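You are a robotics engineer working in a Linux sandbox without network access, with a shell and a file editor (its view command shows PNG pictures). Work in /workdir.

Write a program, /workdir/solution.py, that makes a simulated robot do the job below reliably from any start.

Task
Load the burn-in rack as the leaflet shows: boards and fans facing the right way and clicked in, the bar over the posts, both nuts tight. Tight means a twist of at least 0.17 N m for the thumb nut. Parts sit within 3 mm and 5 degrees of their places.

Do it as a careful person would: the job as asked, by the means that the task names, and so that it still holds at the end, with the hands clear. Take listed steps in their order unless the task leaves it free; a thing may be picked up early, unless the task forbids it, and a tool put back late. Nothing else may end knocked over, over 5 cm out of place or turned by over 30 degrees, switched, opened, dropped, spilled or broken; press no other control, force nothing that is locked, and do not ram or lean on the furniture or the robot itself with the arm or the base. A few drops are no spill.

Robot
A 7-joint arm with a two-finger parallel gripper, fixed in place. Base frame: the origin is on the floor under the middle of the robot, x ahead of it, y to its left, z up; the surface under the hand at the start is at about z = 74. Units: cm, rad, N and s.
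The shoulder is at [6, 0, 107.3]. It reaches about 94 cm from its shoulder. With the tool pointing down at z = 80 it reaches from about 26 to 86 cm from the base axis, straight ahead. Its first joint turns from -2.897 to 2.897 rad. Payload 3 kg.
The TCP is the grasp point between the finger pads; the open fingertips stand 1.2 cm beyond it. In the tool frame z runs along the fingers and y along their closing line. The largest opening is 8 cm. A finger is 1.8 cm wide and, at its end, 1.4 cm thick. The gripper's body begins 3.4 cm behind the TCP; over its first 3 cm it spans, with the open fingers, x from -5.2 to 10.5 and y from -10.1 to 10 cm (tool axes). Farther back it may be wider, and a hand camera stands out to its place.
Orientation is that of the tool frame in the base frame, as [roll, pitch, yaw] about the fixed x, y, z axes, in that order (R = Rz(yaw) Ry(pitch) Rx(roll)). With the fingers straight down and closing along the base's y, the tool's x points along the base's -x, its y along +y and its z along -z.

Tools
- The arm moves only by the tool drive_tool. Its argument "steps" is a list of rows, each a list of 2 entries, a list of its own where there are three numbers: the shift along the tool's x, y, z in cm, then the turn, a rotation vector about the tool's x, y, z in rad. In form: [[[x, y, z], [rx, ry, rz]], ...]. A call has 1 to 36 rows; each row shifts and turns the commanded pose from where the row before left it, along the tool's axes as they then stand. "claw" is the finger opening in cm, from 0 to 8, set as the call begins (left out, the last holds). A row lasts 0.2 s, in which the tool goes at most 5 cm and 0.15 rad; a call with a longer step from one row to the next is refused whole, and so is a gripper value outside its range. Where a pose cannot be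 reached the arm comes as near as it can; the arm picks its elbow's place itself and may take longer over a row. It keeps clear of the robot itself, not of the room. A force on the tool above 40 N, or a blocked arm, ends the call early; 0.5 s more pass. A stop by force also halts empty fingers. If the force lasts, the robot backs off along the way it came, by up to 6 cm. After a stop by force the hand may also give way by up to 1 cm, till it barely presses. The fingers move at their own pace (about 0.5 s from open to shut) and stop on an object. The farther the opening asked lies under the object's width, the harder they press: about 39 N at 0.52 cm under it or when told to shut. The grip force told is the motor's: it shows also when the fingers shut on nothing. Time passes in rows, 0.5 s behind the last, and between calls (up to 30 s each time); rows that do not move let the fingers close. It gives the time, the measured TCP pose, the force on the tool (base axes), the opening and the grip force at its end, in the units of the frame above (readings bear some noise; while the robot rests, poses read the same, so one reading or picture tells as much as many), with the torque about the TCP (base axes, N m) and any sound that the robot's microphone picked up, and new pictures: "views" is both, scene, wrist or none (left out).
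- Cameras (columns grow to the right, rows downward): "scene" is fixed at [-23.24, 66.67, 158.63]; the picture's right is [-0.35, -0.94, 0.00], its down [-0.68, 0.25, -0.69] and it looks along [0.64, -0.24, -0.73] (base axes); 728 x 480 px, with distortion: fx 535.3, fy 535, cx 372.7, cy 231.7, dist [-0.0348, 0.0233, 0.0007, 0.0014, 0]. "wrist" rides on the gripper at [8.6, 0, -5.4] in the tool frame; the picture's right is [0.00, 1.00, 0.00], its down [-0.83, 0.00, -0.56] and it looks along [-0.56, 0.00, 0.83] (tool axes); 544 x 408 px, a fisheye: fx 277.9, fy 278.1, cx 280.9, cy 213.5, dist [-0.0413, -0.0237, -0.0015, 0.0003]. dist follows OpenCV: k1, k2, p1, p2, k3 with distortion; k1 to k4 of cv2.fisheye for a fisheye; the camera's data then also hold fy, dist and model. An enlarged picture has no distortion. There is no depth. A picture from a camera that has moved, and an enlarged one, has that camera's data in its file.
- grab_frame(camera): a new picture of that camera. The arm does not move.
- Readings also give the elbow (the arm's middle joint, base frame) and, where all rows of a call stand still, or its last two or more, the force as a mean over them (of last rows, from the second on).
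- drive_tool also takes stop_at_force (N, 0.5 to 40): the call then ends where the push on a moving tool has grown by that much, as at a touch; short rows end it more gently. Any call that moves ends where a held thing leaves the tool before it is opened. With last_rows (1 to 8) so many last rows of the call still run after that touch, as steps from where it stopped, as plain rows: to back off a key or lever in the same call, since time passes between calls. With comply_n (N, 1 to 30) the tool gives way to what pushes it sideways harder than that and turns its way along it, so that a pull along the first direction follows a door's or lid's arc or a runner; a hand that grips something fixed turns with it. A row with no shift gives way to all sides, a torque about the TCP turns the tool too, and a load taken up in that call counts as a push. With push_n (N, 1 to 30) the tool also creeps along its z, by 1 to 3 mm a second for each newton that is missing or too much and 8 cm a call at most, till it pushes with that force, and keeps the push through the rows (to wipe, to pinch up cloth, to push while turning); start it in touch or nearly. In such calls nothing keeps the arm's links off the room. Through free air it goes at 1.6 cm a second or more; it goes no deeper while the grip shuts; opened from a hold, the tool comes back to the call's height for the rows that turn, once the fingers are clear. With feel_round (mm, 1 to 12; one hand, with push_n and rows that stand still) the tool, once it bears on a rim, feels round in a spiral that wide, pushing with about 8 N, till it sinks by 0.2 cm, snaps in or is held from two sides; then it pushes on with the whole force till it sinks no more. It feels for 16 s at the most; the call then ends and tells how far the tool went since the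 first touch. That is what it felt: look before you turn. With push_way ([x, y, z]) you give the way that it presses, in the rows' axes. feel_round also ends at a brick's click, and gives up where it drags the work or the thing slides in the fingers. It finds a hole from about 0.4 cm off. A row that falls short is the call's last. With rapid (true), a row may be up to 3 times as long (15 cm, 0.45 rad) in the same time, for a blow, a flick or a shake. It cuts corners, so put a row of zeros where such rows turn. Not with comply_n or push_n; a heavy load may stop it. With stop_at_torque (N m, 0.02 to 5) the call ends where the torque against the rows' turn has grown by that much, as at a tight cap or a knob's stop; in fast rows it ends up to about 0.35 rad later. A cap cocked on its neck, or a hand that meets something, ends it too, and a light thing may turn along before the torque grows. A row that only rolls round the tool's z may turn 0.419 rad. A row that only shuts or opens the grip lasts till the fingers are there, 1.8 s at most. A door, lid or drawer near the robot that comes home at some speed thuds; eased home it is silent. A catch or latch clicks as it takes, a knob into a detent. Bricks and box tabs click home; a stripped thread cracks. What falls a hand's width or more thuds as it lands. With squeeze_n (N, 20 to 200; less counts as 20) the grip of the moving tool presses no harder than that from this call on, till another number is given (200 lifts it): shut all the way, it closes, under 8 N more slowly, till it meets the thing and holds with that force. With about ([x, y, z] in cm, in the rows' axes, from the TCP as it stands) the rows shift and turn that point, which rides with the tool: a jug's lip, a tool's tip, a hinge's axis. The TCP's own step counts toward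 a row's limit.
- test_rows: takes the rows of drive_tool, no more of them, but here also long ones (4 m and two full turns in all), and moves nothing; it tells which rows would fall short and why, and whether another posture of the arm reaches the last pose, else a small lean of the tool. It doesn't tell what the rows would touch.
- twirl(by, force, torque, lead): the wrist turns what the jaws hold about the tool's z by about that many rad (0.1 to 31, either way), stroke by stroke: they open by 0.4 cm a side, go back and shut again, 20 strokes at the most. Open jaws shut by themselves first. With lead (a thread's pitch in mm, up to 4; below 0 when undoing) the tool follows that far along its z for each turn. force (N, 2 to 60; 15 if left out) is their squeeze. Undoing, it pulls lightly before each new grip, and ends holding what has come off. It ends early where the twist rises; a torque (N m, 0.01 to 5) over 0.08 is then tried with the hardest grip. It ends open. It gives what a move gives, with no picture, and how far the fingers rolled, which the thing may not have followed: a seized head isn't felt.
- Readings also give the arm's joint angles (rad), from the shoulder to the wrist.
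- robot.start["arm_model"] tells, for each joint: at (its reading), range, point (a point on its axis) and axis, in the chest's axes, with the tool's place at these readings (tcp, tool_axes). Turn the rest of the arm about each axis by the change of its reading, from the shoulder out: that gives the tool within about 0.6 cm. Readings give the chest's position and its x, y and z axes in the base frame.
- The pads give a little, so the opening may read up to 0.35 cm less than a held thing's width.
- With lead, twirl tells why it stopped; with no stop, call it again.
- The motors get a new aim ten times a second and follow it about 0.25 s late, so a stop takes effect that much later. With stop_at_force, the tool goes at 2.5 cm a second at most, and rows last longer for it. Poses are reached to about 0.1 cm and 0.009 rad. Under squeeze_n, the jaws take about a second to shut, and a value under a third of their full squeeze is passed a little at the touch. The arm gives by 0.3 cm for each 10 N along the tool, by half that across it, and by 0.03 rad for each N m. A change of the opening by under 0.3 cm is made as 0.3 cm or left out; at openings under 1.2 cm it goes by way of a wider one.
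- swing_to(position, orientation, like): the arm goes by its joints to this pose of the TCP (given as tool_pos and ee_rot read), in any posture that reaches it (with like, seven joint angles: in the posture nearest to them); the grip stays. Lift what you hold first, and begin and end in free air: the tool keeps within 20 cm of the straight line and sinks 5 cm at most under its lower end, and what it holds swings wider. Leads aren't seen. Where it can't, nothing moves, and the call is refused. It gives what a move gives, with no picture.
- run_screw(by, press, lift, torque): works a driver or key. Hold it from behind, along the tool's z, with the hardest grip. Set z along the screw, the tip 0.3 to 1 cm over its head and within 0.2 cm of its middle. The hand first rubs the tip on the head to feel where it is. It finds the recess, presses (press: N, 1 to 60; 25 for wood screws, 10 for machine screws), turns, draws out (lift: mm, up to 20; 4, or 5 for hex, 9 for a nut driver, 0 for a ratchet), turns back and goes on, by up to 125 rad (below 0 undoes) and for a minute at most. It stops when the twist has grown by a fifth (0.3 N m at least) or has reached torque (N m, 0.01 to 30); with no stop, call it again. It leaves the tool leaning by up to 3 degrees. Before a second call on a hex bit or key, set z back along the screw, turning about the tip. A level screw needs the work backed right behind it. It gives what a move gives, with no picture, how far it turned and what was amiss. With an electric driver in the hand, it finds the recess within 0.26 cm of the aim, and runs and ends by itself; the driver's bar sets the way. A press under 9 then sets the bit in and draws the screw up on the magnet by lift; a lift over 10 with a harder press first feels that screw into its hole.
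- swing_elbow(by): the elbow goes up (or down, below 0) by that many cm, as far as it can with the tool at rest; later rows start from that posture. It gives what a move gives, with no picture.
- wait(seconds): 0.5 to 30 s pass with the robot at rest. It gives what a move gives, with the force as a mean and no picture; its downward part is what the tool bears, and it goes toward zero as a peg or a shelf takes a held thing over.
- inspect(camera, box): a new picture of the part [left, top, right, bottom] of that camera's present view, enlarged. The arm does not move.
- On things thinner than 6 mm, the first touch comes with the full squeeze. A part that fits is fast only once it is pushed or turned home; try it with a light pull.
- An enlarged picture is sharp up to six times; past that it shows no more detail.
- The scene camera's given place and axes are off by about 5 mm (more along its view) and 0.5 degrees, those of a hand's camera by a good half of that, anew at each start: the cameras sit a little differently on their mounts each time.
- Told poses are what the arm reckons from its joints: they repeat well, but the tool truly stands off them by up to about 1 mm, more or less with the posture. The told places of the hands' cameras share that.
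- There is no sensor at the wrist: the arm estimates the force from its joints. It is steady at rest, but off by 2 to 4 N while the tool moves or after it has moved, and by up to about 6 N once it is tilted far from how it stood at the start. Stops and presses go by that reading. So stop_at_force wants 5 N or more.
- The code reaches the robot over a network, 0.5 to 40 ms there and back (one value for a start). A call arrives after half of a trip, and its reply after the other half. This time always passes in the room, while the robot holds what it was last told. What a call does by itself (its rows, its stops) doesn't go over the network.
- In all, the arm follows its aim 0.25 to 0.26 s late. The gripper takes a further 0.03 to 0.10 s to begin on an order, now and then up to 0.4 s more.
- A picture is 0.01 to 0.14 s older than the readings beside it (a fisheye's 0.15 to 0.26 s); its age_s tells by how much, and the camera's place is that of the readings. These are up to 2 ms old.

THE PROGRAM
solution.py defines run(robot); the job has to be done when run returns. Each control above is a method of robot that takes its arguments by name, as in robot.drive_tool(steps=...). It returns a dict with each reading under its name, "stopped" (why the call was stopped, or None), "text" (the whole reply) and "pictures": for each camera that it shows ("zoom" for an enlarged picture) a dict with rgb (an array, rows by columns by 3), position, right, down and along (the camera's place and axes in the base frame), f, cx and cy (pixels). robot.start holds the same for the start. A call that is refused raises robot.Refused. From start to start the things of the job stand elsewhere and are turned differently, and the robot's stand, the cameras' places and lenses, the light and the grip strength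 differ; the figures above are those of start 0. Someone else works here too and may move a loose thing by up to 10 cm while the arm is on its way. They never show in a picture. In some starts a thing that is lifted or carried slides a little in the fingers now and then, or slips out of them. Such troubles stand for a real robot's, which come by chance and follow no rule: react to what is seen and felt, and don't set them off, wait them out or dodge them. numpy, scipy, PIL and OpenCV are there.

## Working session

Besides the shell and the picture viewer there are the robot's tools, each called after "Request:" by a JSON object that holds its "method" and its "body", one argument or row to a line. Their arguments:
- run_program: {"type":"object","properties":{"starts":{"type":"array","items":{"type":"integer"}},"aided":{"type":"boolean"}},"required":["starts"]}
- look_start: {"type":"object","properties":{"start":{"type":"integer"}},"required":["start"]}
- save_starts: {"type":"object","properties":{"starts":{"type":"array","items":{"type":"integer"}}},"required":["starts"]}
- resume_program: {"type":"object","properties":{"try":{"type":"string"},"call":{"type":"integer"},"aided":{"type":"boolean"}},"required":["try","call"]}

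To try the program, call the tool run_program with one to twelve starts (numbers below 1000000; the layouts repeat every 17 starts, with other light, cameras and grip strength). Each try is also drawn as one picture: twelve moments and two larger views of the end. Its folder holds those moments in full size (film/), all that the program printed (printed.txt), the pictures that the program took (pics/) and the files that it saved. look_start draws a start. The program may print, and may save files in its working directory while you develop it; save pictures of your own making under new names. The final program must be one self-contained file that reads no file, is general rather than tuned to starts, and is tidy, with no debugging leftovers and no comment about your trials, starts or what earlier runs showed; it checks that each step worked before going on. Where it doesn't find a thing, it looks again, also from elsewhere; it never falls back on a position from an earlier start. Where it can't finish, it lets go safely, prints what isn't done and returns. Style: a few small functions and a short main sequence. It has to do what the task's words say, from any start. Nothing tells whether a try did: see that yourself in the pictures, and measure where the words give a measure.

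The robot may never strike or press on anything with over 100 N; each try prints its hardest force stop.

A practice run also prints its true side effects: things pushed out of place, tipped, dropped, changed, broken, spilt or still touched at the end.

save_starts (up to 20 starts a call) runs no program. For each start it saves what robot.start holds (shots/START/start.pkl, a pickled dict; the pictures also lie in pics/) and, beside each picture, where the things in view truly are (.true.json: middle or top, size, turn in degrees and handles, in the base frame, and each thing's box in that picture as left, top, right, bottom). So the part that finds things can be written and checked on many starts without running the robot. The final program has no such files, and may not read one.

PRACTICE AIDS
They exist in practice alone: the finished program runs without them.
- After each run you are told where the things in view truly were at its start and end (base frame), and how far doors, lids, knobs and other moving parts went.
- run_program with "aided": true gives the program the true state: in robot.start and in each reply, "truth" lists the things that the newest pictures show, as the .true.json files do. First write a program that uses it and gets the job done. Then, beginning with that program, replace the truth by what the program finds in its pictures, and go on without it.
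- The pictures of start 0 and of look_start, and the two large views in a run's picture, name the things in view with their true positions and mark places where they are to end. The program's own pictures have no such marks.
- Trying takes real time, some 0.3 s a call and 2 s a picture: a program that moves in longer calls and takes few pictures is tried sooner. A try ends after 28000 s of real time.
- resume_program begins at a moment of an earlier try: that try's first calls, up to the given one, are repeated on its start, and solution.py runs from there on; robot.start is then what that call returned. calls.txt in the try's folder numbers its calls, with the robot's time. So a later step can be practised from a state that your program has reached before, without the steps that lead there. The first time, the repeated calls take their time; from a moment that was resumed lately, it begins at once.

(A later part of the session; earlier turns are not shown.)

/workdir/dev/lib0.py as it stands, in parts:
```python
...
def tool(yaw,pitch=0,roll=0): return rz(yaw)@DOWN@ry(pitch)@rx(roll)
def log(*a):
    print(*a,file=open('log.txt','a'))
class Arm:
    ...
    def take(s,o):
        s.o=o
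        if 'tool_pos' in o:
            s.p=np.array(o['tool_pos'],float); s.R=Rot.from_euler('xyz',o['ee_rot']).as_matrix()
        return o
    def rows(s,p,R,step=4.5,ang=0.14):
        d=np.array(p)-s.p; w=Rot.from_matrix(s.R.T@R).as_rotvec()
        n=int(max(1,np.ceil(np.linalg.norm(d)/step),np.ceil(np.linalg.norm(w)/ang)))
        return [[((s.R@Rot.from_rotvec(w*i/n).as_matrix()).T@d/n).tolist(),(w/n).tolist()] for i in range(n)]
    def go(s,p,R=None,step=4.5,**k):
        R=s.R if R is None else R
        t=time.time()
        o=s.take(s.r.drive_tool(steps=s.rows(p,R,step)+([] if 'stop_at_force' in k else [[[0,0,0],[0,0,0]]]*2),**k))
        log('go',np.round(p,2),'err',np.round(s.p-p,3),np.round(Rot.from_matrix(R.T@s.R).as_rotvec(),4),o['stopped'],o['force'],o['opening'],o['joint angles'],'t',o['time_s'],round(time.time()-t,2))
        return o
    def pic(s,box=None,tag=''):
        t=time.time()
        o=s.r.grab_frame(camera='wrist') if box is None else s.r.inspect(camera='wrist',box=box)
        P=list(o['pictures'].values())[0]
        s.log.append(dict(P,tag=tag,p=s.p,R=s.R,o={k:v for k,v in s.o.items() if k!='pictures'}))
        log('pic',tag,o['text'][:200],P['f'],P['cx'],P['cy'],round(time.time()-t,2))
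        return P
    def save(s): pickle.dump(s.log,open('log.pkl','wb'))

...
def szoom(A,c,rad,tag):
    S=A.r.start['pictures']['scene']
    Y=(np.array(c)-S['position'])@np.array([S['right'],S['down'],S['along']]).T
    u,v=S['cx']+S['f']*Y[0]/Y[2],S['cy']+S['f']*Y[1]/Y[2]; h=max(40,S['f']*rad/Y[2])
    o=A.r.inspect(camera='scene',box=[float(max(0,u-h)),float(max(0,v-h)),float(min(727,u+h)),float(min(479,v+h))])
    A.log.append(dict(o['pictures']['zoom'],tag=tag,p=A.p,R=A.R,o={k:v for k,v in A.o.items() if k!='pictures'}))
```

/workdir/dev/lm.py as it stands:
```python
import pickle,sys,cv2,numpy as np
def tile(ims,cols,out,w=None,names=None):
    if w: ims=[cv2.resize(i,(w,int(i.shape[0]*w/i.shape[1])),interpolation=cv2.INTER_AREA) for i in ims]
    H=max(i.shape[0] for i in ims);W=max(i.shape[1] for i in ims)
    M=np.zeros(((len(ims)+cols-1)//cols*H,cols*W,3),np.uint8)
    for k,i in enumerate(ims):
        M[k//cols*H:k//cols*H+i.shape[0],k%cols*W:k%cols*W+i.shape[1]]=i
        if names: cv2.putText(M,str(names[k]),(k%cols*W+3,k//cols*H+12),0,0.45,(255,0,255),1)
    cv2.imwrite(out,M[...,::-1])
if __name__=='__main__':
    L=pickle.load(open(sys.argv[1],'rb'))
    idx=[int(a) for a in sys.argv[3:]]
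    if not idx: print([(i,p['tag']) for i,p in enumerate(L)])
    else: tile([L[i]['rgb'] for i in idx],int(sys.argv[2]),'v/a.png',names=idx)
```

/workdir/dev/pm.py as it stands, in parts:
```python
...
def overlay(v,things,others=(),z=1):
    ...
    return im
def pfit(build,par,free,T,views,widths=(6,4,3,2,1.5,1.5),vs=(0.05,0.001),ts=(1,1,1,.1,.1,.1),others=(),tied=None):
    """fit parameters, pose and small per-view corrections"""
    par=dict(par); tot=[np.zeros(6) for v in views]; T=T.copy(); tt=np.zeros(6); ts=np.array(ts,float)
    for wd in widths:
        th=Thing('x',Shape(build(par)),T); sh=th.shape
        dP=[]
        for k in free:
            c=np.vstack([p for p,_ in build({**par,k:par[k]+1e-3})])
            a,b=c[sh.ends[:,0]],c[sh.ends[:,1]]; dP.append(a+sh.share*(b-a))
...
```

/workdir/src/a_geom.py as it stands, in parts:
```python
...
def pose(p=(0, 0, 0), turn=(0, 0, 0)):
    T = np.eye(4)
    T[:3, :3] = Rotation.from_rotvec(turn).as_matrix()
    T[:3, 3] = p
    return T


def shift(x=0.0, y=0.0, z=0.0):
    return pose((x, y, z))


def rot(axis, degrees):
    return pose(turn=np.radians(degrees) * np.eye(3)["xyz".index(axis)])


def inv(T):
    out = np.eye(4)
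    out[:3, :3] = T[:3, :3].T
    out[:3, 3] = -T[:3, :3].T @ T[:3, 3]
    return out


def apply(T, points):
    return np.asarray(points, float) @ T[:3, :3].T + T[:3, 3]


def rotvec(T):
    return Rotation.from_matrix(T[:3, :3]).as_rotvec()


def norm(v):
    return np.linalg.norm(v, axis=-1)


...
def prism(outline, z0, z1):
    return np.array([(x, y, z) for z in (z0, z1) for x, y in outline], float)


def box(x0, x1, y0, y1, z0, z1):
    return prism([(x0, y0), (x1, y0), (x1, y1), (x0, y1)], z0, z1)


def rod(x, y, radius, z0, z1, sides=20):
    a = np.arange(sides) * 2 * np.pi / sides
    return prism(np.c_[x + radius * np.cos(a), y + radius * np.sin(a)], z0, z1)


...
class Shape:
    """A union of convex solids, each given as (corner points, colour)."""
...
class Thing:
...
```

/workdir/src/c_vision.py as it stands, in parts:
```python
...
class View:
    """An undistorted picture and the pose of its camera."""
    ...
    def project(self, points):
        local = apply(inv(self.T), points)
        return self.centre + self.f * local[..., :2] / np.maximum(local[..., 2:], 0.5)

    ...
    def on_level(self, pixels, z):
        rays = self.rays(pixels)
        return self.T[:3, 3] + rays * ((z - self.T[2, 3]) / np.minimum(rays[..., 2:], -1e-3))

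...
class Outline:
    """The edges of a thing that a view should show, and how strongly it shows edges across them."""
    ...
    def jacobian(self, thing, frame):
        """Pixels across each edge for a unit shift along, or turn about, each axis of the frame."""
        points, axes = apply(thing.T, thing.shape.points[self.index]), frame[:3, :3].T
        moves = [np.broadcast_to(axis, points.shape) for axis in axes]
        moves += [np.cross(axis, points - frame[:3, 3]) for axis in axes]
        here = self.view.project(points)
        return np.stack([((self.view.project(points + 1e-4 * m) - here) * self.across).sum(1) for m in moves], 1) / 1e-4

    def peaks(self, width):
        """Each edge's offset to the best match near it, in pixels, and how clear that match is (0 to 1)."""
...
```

View /workdir/v/b.png

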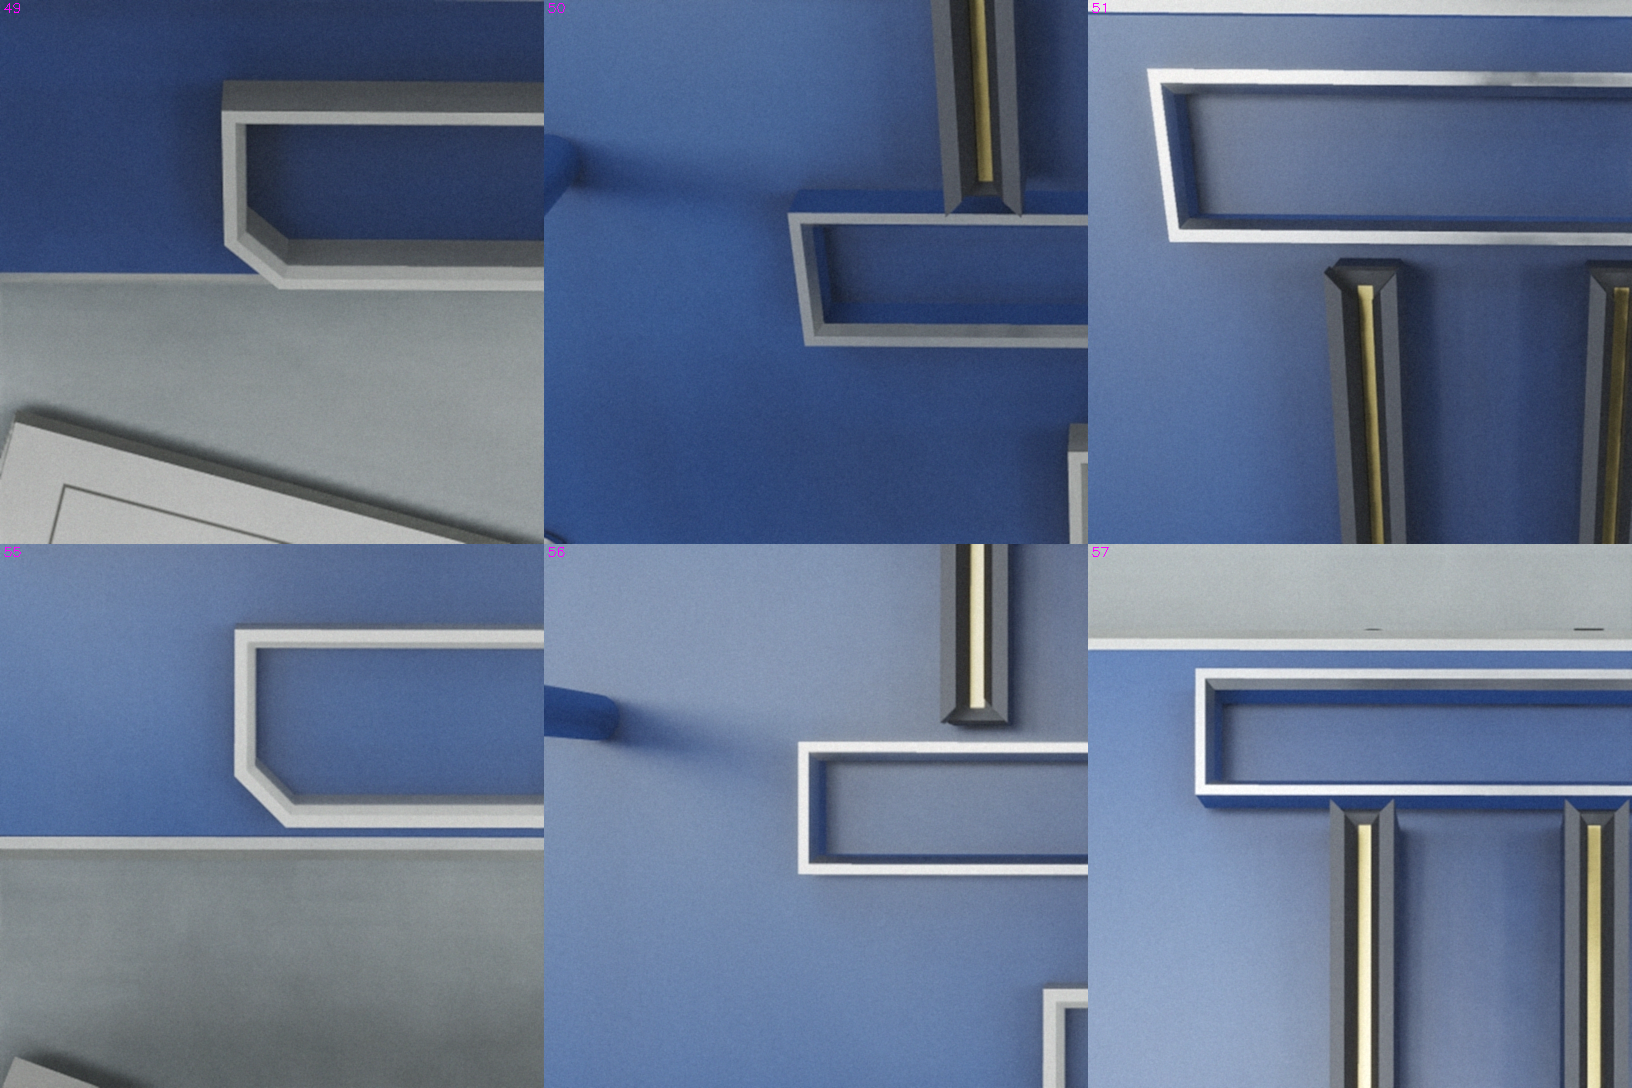

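View /workdir/v/a.png

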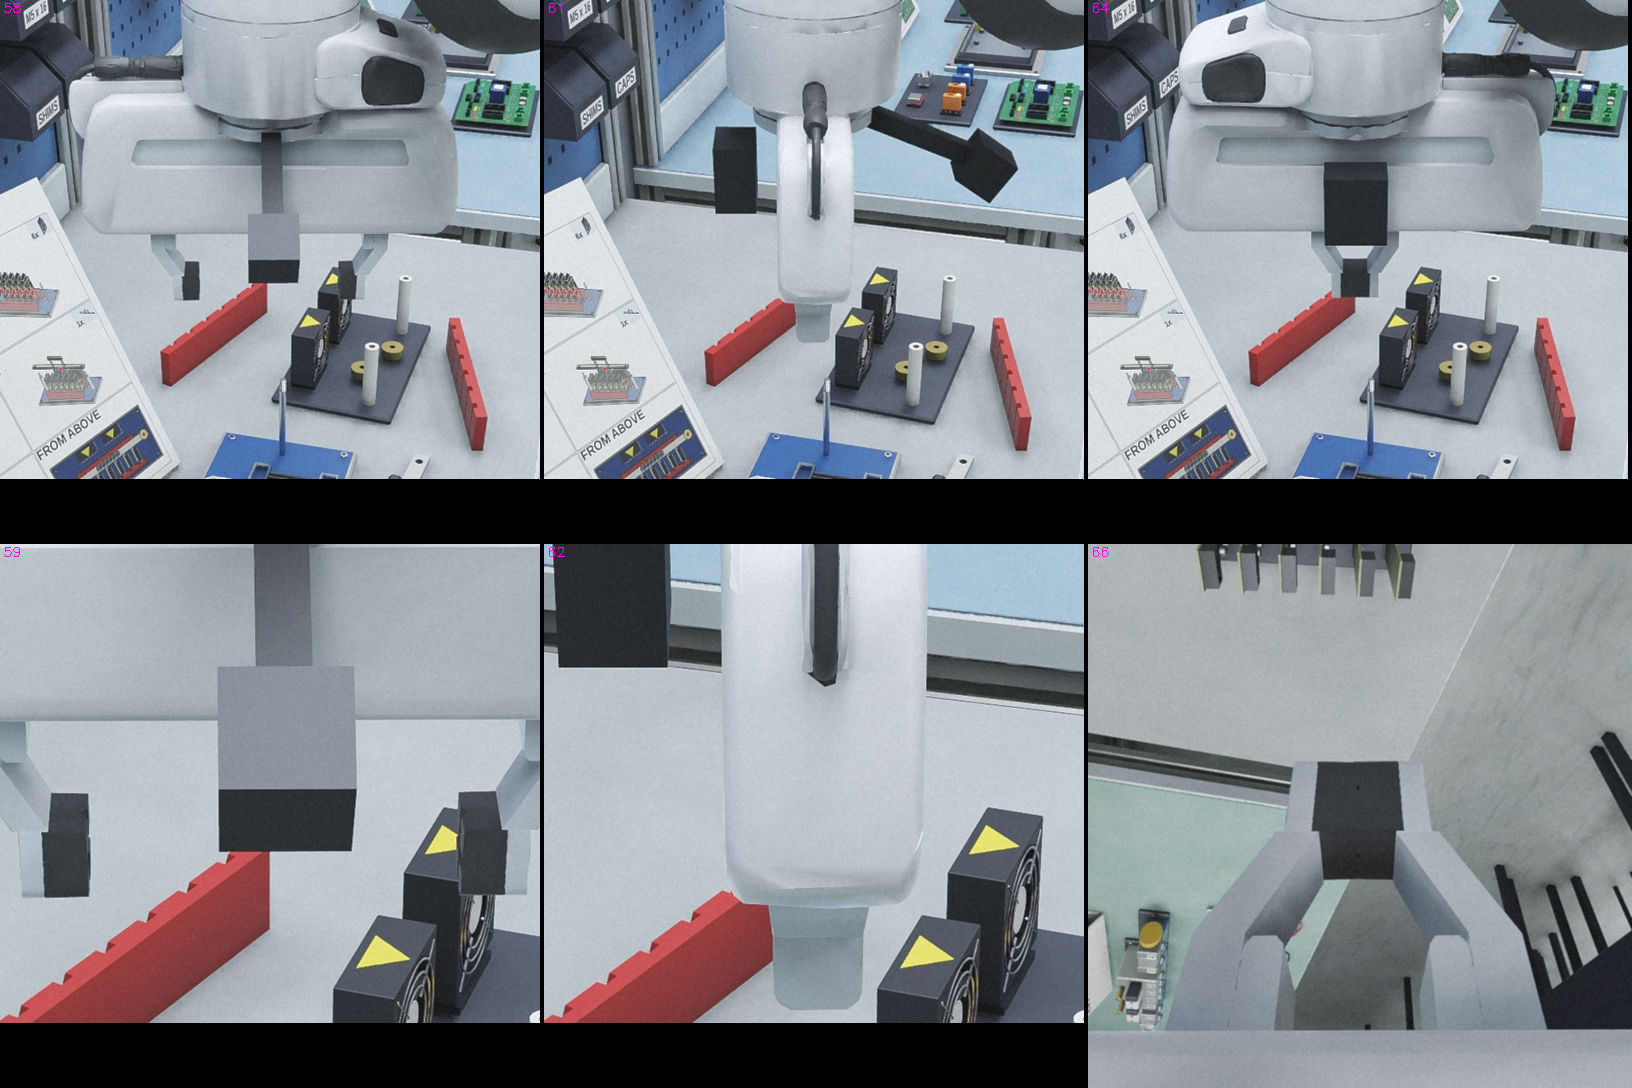

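```bash
cd /workdir && python3 - <<'E'
s=open('dev/pm.py').read()
s=s[:s.index('def pfit')]+'''
def pfit(build,par,free,T,views,widths=(6,4,3,2,1.5,1.5),vs=(0.03,0.0005),ts=(1,1,1,.1,.1,.1),others=(),he=(.3,.005),H0=None,quiet=False,ps=.3):
    """fit parameters, pose, hand-eye and small per-stand corrections"""
    par=dict(par); keys=[tuple(v.told[:3,3].round(1)) for v in views]; uk=list(dict.fromkeys(keys)); gi=[uk.index(k) for k in keys]
    tot=np.zeros((len(uk),6)); T=T.copy(); tt=np.zeros(6); ts=np.array(ts,float); hh=np.zeros(6); H0=np.eye(4) if H0 is None else H0; nf=len(free)
    def setv():
        for v,g in zip(views,gi): v.T=v.told@H0@pose(hh[:3],hh[3:])@pose(tot[g,:3],tot[g,3:])
    setv()
    for wd in widths:
        th=Thing('x',Shape(build(par)),T); sh=th.shape
        dP=[]
        for k in free:
            c=np.vstack([p for p,_ in build({**par,k:par[k]+1e-3})])
            a,b=c[sh.ends[:,0]],c[sh.ends[:,1]]; dP.append(a+sh.share*(b-a))
        n=nf+12+6*len(uk); rows=[]
        for i,v in zip(gi,views):
            o=Outline(v,th,others,0.3+wd*2/v.f*25,most=900)
            if len(o.index)<5: continue
            off,cl=o.peaks(wd*max(1,o.scale/30)); J=np.zeros((len(off),n))
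            for j,d in enumerate(dP): J[:,j]=((v.project(apply(T,d[o.index]))-o.pixels)*o.across).sum(1)/1e-3
            J[:,nf:nf+6]=o.jacobian(th,T)
            J[:,nf+6:nf+12]=J[:,nf+12+6*i:nf+18+6*i]=-o.jacobian(th,v.T)
            rows.append((J,off,cl*o.weight,np.full(len(off),max(1,o.scale/30))))
        J,off,w0,sc=[np.concatenate([r[k] for r in rows]) for k in range(4)]
        sig=np.r_[[ps]*nf,ts,[he[0]]*3,[he[1]]*3,np.tile([vs[0]]*3+[vs[1]]*3,len(uk))]; pri=np.r_[np.zeros(nf),tt,hh,tot.ravel()]
        s=np.zeros(n)
        for _ in range(6):
            w=.2*w0/(1+((off-J@s)/(.5*wd*sc))**2)**2
            H=J.T@(w[:,None]*J)+np.diag(sig**-2.); s=np.linalg.solve(H,J.T@(w*off)-pri/sig**2)
        for j,k in enumerate(free): par[k]+=s[j]
        q=s[nf:nf+6]; T=T@pose(q[:3],q[3:]); tt+=q; hh+=s[nf+6:nf+12]; tot+=s[nf+12:].reshape(-1,6); setv()
    sd=np.sqrt(np.diag(np.linalg.inv(H)))
    if not quiet:
        print('inliers',((abs(off-J@s)<1.3)&(w0>.1)).mean().round(2),' '.join(f'{k}={par[k]:.3f}({sd[j]*1000:.0f})' for j,k in enumerate(free)))
        print('pose',T[:3,3],np.degrees(Rotation.from_matrix(T[:3,:3]).as_euler('xyz')),'he',hh[:3],np.degrees(hh[3:]),'view shifts',np.abs(tot).max(0)[:3],np.degrees(np.abs(tot).max(0)[3:]))
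    pfit.H=H0@pose(hh[:3],hh[3:])
    return par,T,Thing('x',Shape(build(par)),T)
BLUE,WHITE,GREY,BLACK,STEEL,GOLD=(55,100,170),(215,215,215),(185,187,185),(45,45,48),(120,135,160),(200,180,110)
RED,GREEN,EDGE,BRASS,YELLOW,SLATE=(170,50,50),(60,90,50),(150,165,105),(160,140,70),(215,205,70),(70,72,88)
'''
open('dev/pm.py','w').write(s)
E
cat > dev/m_rack.py <<'E'
exec(open('/workdir/dev/pm.py').read())
def rack(p):
    g=type('o',(),p); z=g.z
    S=[(box(-g.px-.2,g.px+.2,g.y0-.2,g.y1+.2,0,z-.1),GREY),(box(-g.px,g.px,g.y0,g.y1,z-.1,z),BLUE)]
    for s in (-1,1):
        y=s*g.gy; a,b,t=g.gl,g.gw,g.gt
        for B in ((-a,a,y-b,y-b+t),(-a,a,y+b-t,y+b),(-a,-a+t,y-b,y+b),(a-t,a,y-b,y+b)):
            S+=[(box(*B,g.gz-.01,g.gz),WHITE)]
        S+=[(rod(s*g.qx,g.qy,g.qr,g.qs,g.qz-g.qc),STEEL),(rod(s*g.qx,g.qy,g.qt,g.qz-.01,g.qz),WHITE)]
        x=s*g.fx; a,b,c,t=g.fl,g.fw,g.fc,g.ft
        O=np.array([(-a,-b),(a,-b),(a,b-c),(a-c,b),(-a,b)])+(x,g.fy); a-=t;b-=t;c-=.586*t
        I=np.array([(-a,-b),(a,-b),(a,b-c),(a-c,b),(-a,b)])+(x,g.fy)
        for i in range(5): S+=[(prism([O[i-1],O[i],I[i],I[i-1]],z,g.fz),WHITE)]
    for i in range(6):
        x=(i-2.5)*g.sp+g.sx
        for s in (-1,1):
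            S+=[(np.array([(x+s*a,y,h) for y in (-g.sl,g.sl) for a,h in ((g.sw,z),(g.sw,g.sz),(g.si,g.sm),(g.si,z))]),BLACK)]
        S+=[(box(x-g.si,x+g.si,-g.gll,g.gll,z,g.sg),GOLD)]
    return S
P=dict(z=1.2,px=14.8,y0=-4.65,y1=8.5,gy=3.3,gl=9.9,gw=.85,gt=.15,gz=1.95,qx=12.7,qy=2.17,qr=.3,qz=10.3,qs=5,qc=.1,qt=.2,fx=4.26,fy=6.9,fl=2.53,fw=1.3,fc=.65,ft=.25,fz=1.95,sp=3.05,sx=0.,sw=.38,sl=2.2,sz=2.4,si=.1,sm=2.0,sg=1.4,gll=2.0)
if __name__=='__main__':
    L=pickle.load(open('runs/006_start2/log.pkl','rb'))
    V=[View(p) for p in L if p['tag']=='rack']
    T=shift(40.5,40.5,74)@rot('z',-45.25); ts=(1,1,.001,.0001,.0001,.1)
    P,T,th=pfit(rack,P,'z px y0 y1 gy gl gz fx fy fz sp sz qx qy qz'.split(),T,V,widths=(5,4,3,2,2),ts=ts)
    V+=[View(p) for p in L if p['tag'] in('rackz','det')]
    P,T,th=pfit(rack,P,[k for k in P if k!='qs'],T,V,widths=(4,3,3,2,2,1.5),ts=ts,H0=pfit.H)
    pickle.dump((P,T,pfit.H),open('dev/rack.pkl','wb')); print(pfit.H[:3,3],np.degrees(rotvec(pfit.H)))
    tile([overlay(V[i],[th]) for i in (7,13,15,17,23,-6)],3,'v/a.png',w=460)
E
time python3 dev/m_rack.py
```

```text
inliers 0.78 z=1.226(42) px=14.775(51) y0=-4.634(19) y1=8.482(33) gy=3.279(12) gl=9.926(37) gz=1.926(43) fx=4.267(22) fy=6.904(28) fz=1.986(54) sp=3.047(11) sz=2.327(57) qx=12.691(49) qy=2.143(20) qz=10.294(60)
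pose [40.552 40.516 74.   ] [ -0.    -0.   -45.35] he [ 0.112 -0.096  0.069] [-0.242  0.133  0.107] view shifts [0.026 0.022 0.015] [0.009 0.012 0.007]
inliers 0.76 z=1.391(27) px=14.569(27) y0=-4.589(9) y1=8.369(16) gy=3.254(6) gl=9.743(18) gw=0.836(2) gt=0.146(1) gz=2.120(26) qx=12.489(23) qy=2.099(6) qr=0.293(4) qz=10.305(27) qc=0.157(14) qt=0.202(4) fx=4.196(8) fy=6.789(13) fl=2.482(5) fw=1.280(3) fc=0.661(6) ft=0.256(3) fz=2.097(27) sp=2.998(6) sx=-0.004(2) sw=0.391(2) sl=2.194(5) sz=2.491(27) si=0.089(1) sm=2.228(27) sg=2.230(27) gll=2.008(6)
pose [40.595 40.546 74.   ] [ -0.001   0.    -45.122] he [-0.056  0.078  0.261] [ 0.081  0.076 -0.189] view shifts [0.039 0.024 0.061] [0.02  0.029 0.073]
[ 0.057 -0.018  0.33 ] [-0.162  0.209 -0.083]
real	0m11.973s
user	0m21.306s
sys	0m0.615s
```

View /workdir/v/a.png

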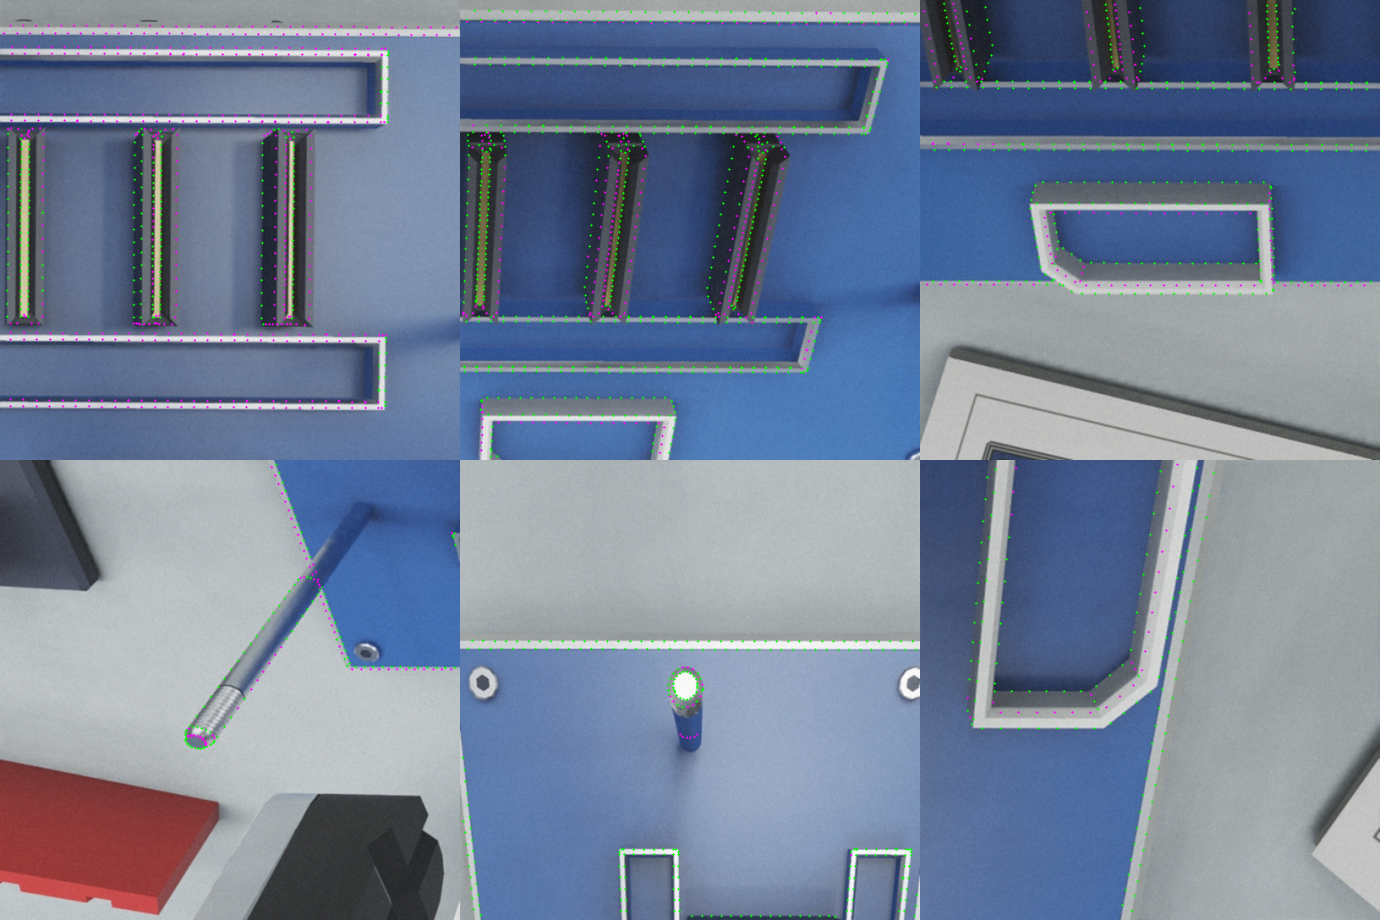

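```bash
cd /workdir && cat > dev/t1.py <<'E'
exec(open('/workdir/dev/m_rack.py').read().split("if __name__")[0])
P,T,H=pickle.load(open('dev/rack.pkl','rb'))
L=pickle.load(open('runs/006_start2/log.pkl','rb'))
sh=Shape(rack(P))
for i,p in enumerate(L[:58]):
    if i%7>4 and i<49: continue
    v=View(p,H); th=Thing('r',sh,T.copy())
    c=v.on_level(v.size/2,76)
    s=fit(th,[v],[],[.15,.15,.001,.001,.001,.001],axes=v.T,pivot=c,search=False)
    s=fit(th,[v],[],[.15,.15,.001,.001,.001,.001],axes=v.T,pivot=c,search=True)
    d=(th.T[:3,3]-T[:3,3])@v.T[:3,:3]
    print(i,p['tag'],p['f'],p['cx'],p['cy'],p['age_s'],round(s,2),d[:2],(d[:2]*v.f/norm(c-v.T[:3,3])).round(1))
E
python3 dev/t1.py | head -24
```

```text
0 rack 374.5 271.1 275.0 0.19 0.89 [0.025 0.047] [0.4 0.7]
1 rackz 1326.2 -45.8 386.5 0.21 0.88 [0.045 0.051] [2.3 2.6]
2 rackz 1332.8 584.9 391.8 0.196 0.83 [0.046 0.019] [2.3 1. ]
3 rackz 1554.3 537.5 37.5 0.193 0.85 [ 0.047 -0.001] [ 2.8 -0.1]
4 rackz 1552.1 5.3 33.2 0.189 0.92 [ 0.048 -0.005] [ 2.8 -0.3]
7 rack 376.3 273.4 270.9 0.222 0.72 [-0.046 -0.02 ] [-0.7 -0.3]
8 rackz 1274.4 -39.5 357.5 0.218 0.75 [-0.028  0.015] [-1.4  0.8]
9 rackz 1266.9 589.3 359.6 0.215 0.75 [-0.019  0.011] [-0.9  0.6]
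10 rackz 1570.2 525.5 77.6 0.201 0.74 [-0.022  0.003] [-1.2  0.2]
11 rackz 1572.5 30.0 76.2 0.221 0.75 [-0.025  0.005] [-1.4  0.3]
14 rack 374.6 269.6 271.2 0.204 0.83 [ 0.023 -0.039] [ 0.3 -0.6]
15 rackz 1475.4 158.4 -21.8 0.214 0.79 [ 0.018 -0.007] [ 0.9 -0.3]
16 rackz 1200.4 157.4 559.6 0.21 0.84 [ 0.026 -0.021] [ 1.3 -1.1]
17 rackz 1552.1 528.9 530.9 0.207 0.92 [ 0.026 -0.031] [ 1.6 -2. ]
18 rackz 1567.9 501.0 39.9 0.193 0.89 [ 0.012 -0.036] [ 0.7 -2. ]
21 rack 348.9 272.5 275.2 0.215 0.82 [ 0.014 -0.031] [ 0.2 -0.4]
22 rackz 1318.1 -25.5 137.2 0.202 0.77 [ 0.004 -0.015] [ 0.2 -0.7]
23 rackz 1157.8 425.3 563.7 0.198 0.84 [0.019 0.007] [0.9 0.3]
24 rackz 1538.7 645.8 297.1 0.195 0.85 [0.025 0.004] [1.6 0.3]
25 rackz 1572.5 261.5 -50.3 0.192 0.79 [ 0.017 -0.002] [ 1.  -0.1]
28 rack 346.7 272.0 277.0 0.197 0.8 [-0.034 -0.029] [-0.5 -0.4]
29 rackz 1154.0 117.7 567.7 0.194 0.85 [-0.012  0.009] [-0.6  0.4]
30 rackz 1313.3 572.4 145.3 0.204 0.78 [-0.005  0.02 ] [-0.3  1. ]
31 rackz 1574.8 287.7 -45.6 0.2 0.83 [-0.003  0.012] [-0.2  0.7]
```

```bash
cd /workdir && cat > dev/e4.py <<'E'
def pick(A,p,yaw,w,tag,hgt):
    p=np.array(p,float); R=tool(np.radians(yaw))
    A.go([A.p[0],A.p[1],96]); A.go([p[0],p[1],96],R,claw=min(8,w+1.6)); A.go(p+[0,0,4],R); A.go(p,R,step=1); A.go(p,R)
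    o=A.take(A.r.drive_tool(steps=[[[0,0,0],[0,0,0]]]*3,claw=0)); log(tag,o['text'].replace('\n',' | ')[:260])
    A.pic([140,100,420,380],tag+'0')
    A.go(p+[0,0,2],R,step=.5); o=A.go(p+[0,0,14],R); log(tag,o['text'].replace('\n',' | ')[:260])
    A.pic([140,80,420,360],tag+'w')
    for y in (0,90):
        A.go(p+[0,0,14],tool(np.radians(yaw+y)))
        szoom(A,p+[0,0,14-hgt/2],hgt/2+2,tag+'s')
    A.go(p+[0,0,14],R); A.go(p+[0,0,2],R); A.go(p+[0,0,0.05],R,step=.5)
    A.take(A.r.drive_tool(steps=[[[0,0,0],[0,0,0]]]*3,claw=min(8,w+1.6))); A.go(p+[0,0,8],R)
def run(robot):
    A=Arm(robot)
    pick(A,[51.2,10.3,77.2],-30,1.2,'guide',4)
    pick(A,[62,23,80.4],41,6,'fan',7)
    pick(A,[64.5,9,80.6],0,1.4,'sleeve',7)
    pick(A,[60.4,13.3,76.1],-40,2.4,'nut',1.5)
    pick(A,[36.1,31.7,78.9],-53,1.4,'bar',7)
    a=np.radians(-123); ex=np.array([np.cos(a),np.sin(a),0]); ey=np.array([-np.sin(a),np.cos(a),0])
    pick(A,np.array([15.7,51.3,82.8])-.9*ey+0.1*ex,57,4,'board',9)
    A.save()
E
cat dev/lib0.py dev/e4.py > solution.py
```

```text
(no output)
```

Request:
{"method": "run_program", "body": {
  "starts": [2]
}}

```text
start 2: the program ran to its end; ended at 159 s after 114 calls; force stops 1, the hardest at 56 N; side effects: none; picture: runs/007_start2/film.png
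truly, at the start (base frame, cm): card guide middle [73.4, 28.2, 76.1], turned 116.0 degrees; spacer sleeve middle [54.7, 20.3, 78.2], turned -49.0 degrees; card guide middle [51.2, 10.3, 76.1], turned 150.0 degrees; spacer sleeve middle [64.5, 9.0, 78.2], turned -49.0 degrees; hold-down bar middle [36.1, 31.7, 76.8], turned -53.0 degrees; burn-in board middle [15.7, 51.3, 79.4], turned -123.0 degrees; burn-in board middle [17.6, 54.0, 79.4], turned -123.0 degrees; burn-in board middle [19.4, 56.8, 79.4], turned -123.0 degrees; burn-in board middle [21.2, 59.5, 79.4], turned -123.0 degrees; burn-in board middle [23.0, 62.3, 79.4], turned -123.0 degrees; burn-in board middle [24.8, 65.1, 79.4], turned -123.0 degrees; cooling fan middle [62.0, 23.0, 78.2], turned -49.0 degrees; thumb nut middle [58.7, 18.4, 75.5], turned 150.0 degrees; cooling fan middle [68.3, 15.8, 78.2], turned -49.0 degrees; thumb nut middle [60.4, 13.3, 75.5], turned 7.0 degrees; fittings holder middle [62.2, 16.9, 75.1], turned -49.0 degrees
truly, at the end (base frame, cm): card guide middle [73.4, 28.2, 76.1], turned 116.0 degrees; hold-down bar middle [36.1, 31.6, 76.8], turned -53.0 degrees; burn-in board middle [15.7, 51.3, 79.4], turned -123.0 degrees; burn-in board middle [17.5, 54.0, 79.4], turned -123.0 degrees; burn-in board middle [19.4, 56.8, 79.4], turned -123.0 degrees; burn-in board middle [21.2, 59.5, 79.4], turned -123.0 degrees; burn-in board middle [23.0, 62.3, 79.4], turned -123.0 degrees; burn-in board middle [24.8, 65.1, 79.4], turned -123.0 degrees; board holder middle [20.5, 58.6, 74.7], turned -33.0 degrees; leaflet middle [55.6, 65.0, 87.3], turned -65.0 degrees
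```

```bash
cd /workdir && d=$(ls -d runs/*|tail -1); echo $d; grep -v '^go\|^pic' $d/log.txt | cut -c1-200;  python3 - <<E
import pickle,sys
sys.path.insert(0,'dev')
from lm import tile
L=pickle.load(open('$d/log.pkl','rb'))
idx=[1,5,9,13,17,21,6,7,14,15,22,23]
tile([L[i]['rgb'][:, 124:604] if L[i]['rgb'].shape[1]>600 else L[i]['rgb'] for i in idx],4,'v/a.png',names=idx,w=420)
E
```

```text
runs/007_start2
guide time_s: 9.4 | tool_pos: [51.22, 10.35, 77.15] | ee_rot: [-3.14, -0.003, 2.616] | force: [0.4, -0.4, 1.9] | mean force: [0.08, -0.14, 2.16] | moment: [-0.14, 0.11, 0.17] | opening: 1.15 | gripper
guide time_s: 12.8 | tool_pos: [51.12, 10.36, 91.16] | ee_rot: [3.14, 0.003, 2.625] | force: [0.4, -0.3, -0.3] | mean force: [0.23, -0.28, 0.1] | moment: [-0.04, 0.18, 0.05] | opening: 1.15 | gripper_
fan time_s: 36.3 | tool_pos: [62.11, 22.96, 80.41] | ee_rot: [3.138, 0.0, -2.426] | force: [-1.6, -0.1, 2.0] | mean force: [-1.54, -0.06, 2.1] | moment: [-0.06, -0.1, 0.13] | opening: 5.96 | gripper_f
fan time_s: 39.6 | tool_pos: [61.96, 23.05, 94.47] | ee_rot: [3.142, -0.004, -2.426] | force: [1.2, -1.1, 0.4] | mean force: [0.43, -0.75, 0.72] | moment: [-0.04, 0.31, 0.02] | opening: 5.96 | gripper
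sleeve time_s: 62.4 | tool_pos: [64.54, 8.98, 80.66] | ee_rot: [3.138, -0.002, -3.138] | force: [0.0, 0.9, 1.2] | mean force: [0.15, 1.01, 1.17] | moment: [-0.31, 0.18, 0.04] | opening: 1.36 | gripper
sleeve time_s: 65.6 | tool_pos: [64.43, 9.07, 94.61] | ee_rot: [-3.142, -0.002, 3.138] | force: [-0.5, -0.4, 1.1] | mean force: [-0.69, -0.23, 1.16] | moment: [-0.09, -0.03, 0.01] | opening: 1.36 | gr
nut time_s: 88.2 | tool_pos: [60.85, 13.54, 77.68] | ee_rot: [3.072, 0.03, 2.45] | force: [-1.5, 1.3, 5.2] | mean force: [-1.68, 0.93, 5.25] | moment: [-0.19, -0.18, -0.01] | opening: 0.0 | gripper_fo
nut time_s: 91.0 | tool_pos: [60.48, 13.26, 89.95] | ee_rot: [-3.137, -0.004, 2.44] | force: [0.1, 0.9, -0.4] | mean force: [-0.34, 0.57, 0.16] | moment: [-0.21, 0.12, 0.0] | opening: 0.0 | gripper_fo
bar time_s: 114.3 | tool_pos: [36.06, 31.65, 78.93] | ee_rot: [3.14, 0.0, 2.215] | force: [-0.5, 1.2, 0.8] | mean force: [0.09, 0.8, 0.68] | moment: [-0.34, -0.07, 0.18] | opening: 1.2 | gripper_force
bar time_s: 117.6 | tool_pos: [36.1, 31.73, 92.93] | ee_rot: [-3.14, 0.0, 2.221] | force: [0.2, -0.8, -1.4] | mean force: [-0.38, -0.34, -0.26] | moment: [0.18, -0.02, 0.05] | opening: 1.18 | gripper_
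board time_s: 142.4 | tool_pos: [14.93, 51.73, 82.9] | ee_rot: [3.141, 0.002, -2.147] | force: [-0.3, -1.8, 3.1] | mean force: [-0.4, -1.63, 2.36] | moment: [0.1, 0.02, -0.03] | opening: 3.86 | grippe
board time_s: 145.6 | tool_pos: [14.89, 51.74, 96.82] | ee_rot: [-3.141, -0.007, -2.147] | force: [-0.5, -0.3, -0.3] | mean force: [-0.46, -0.66, 0.24] | moment: [-0.08, -0.07, -0.03] | opening: 3.86 
```

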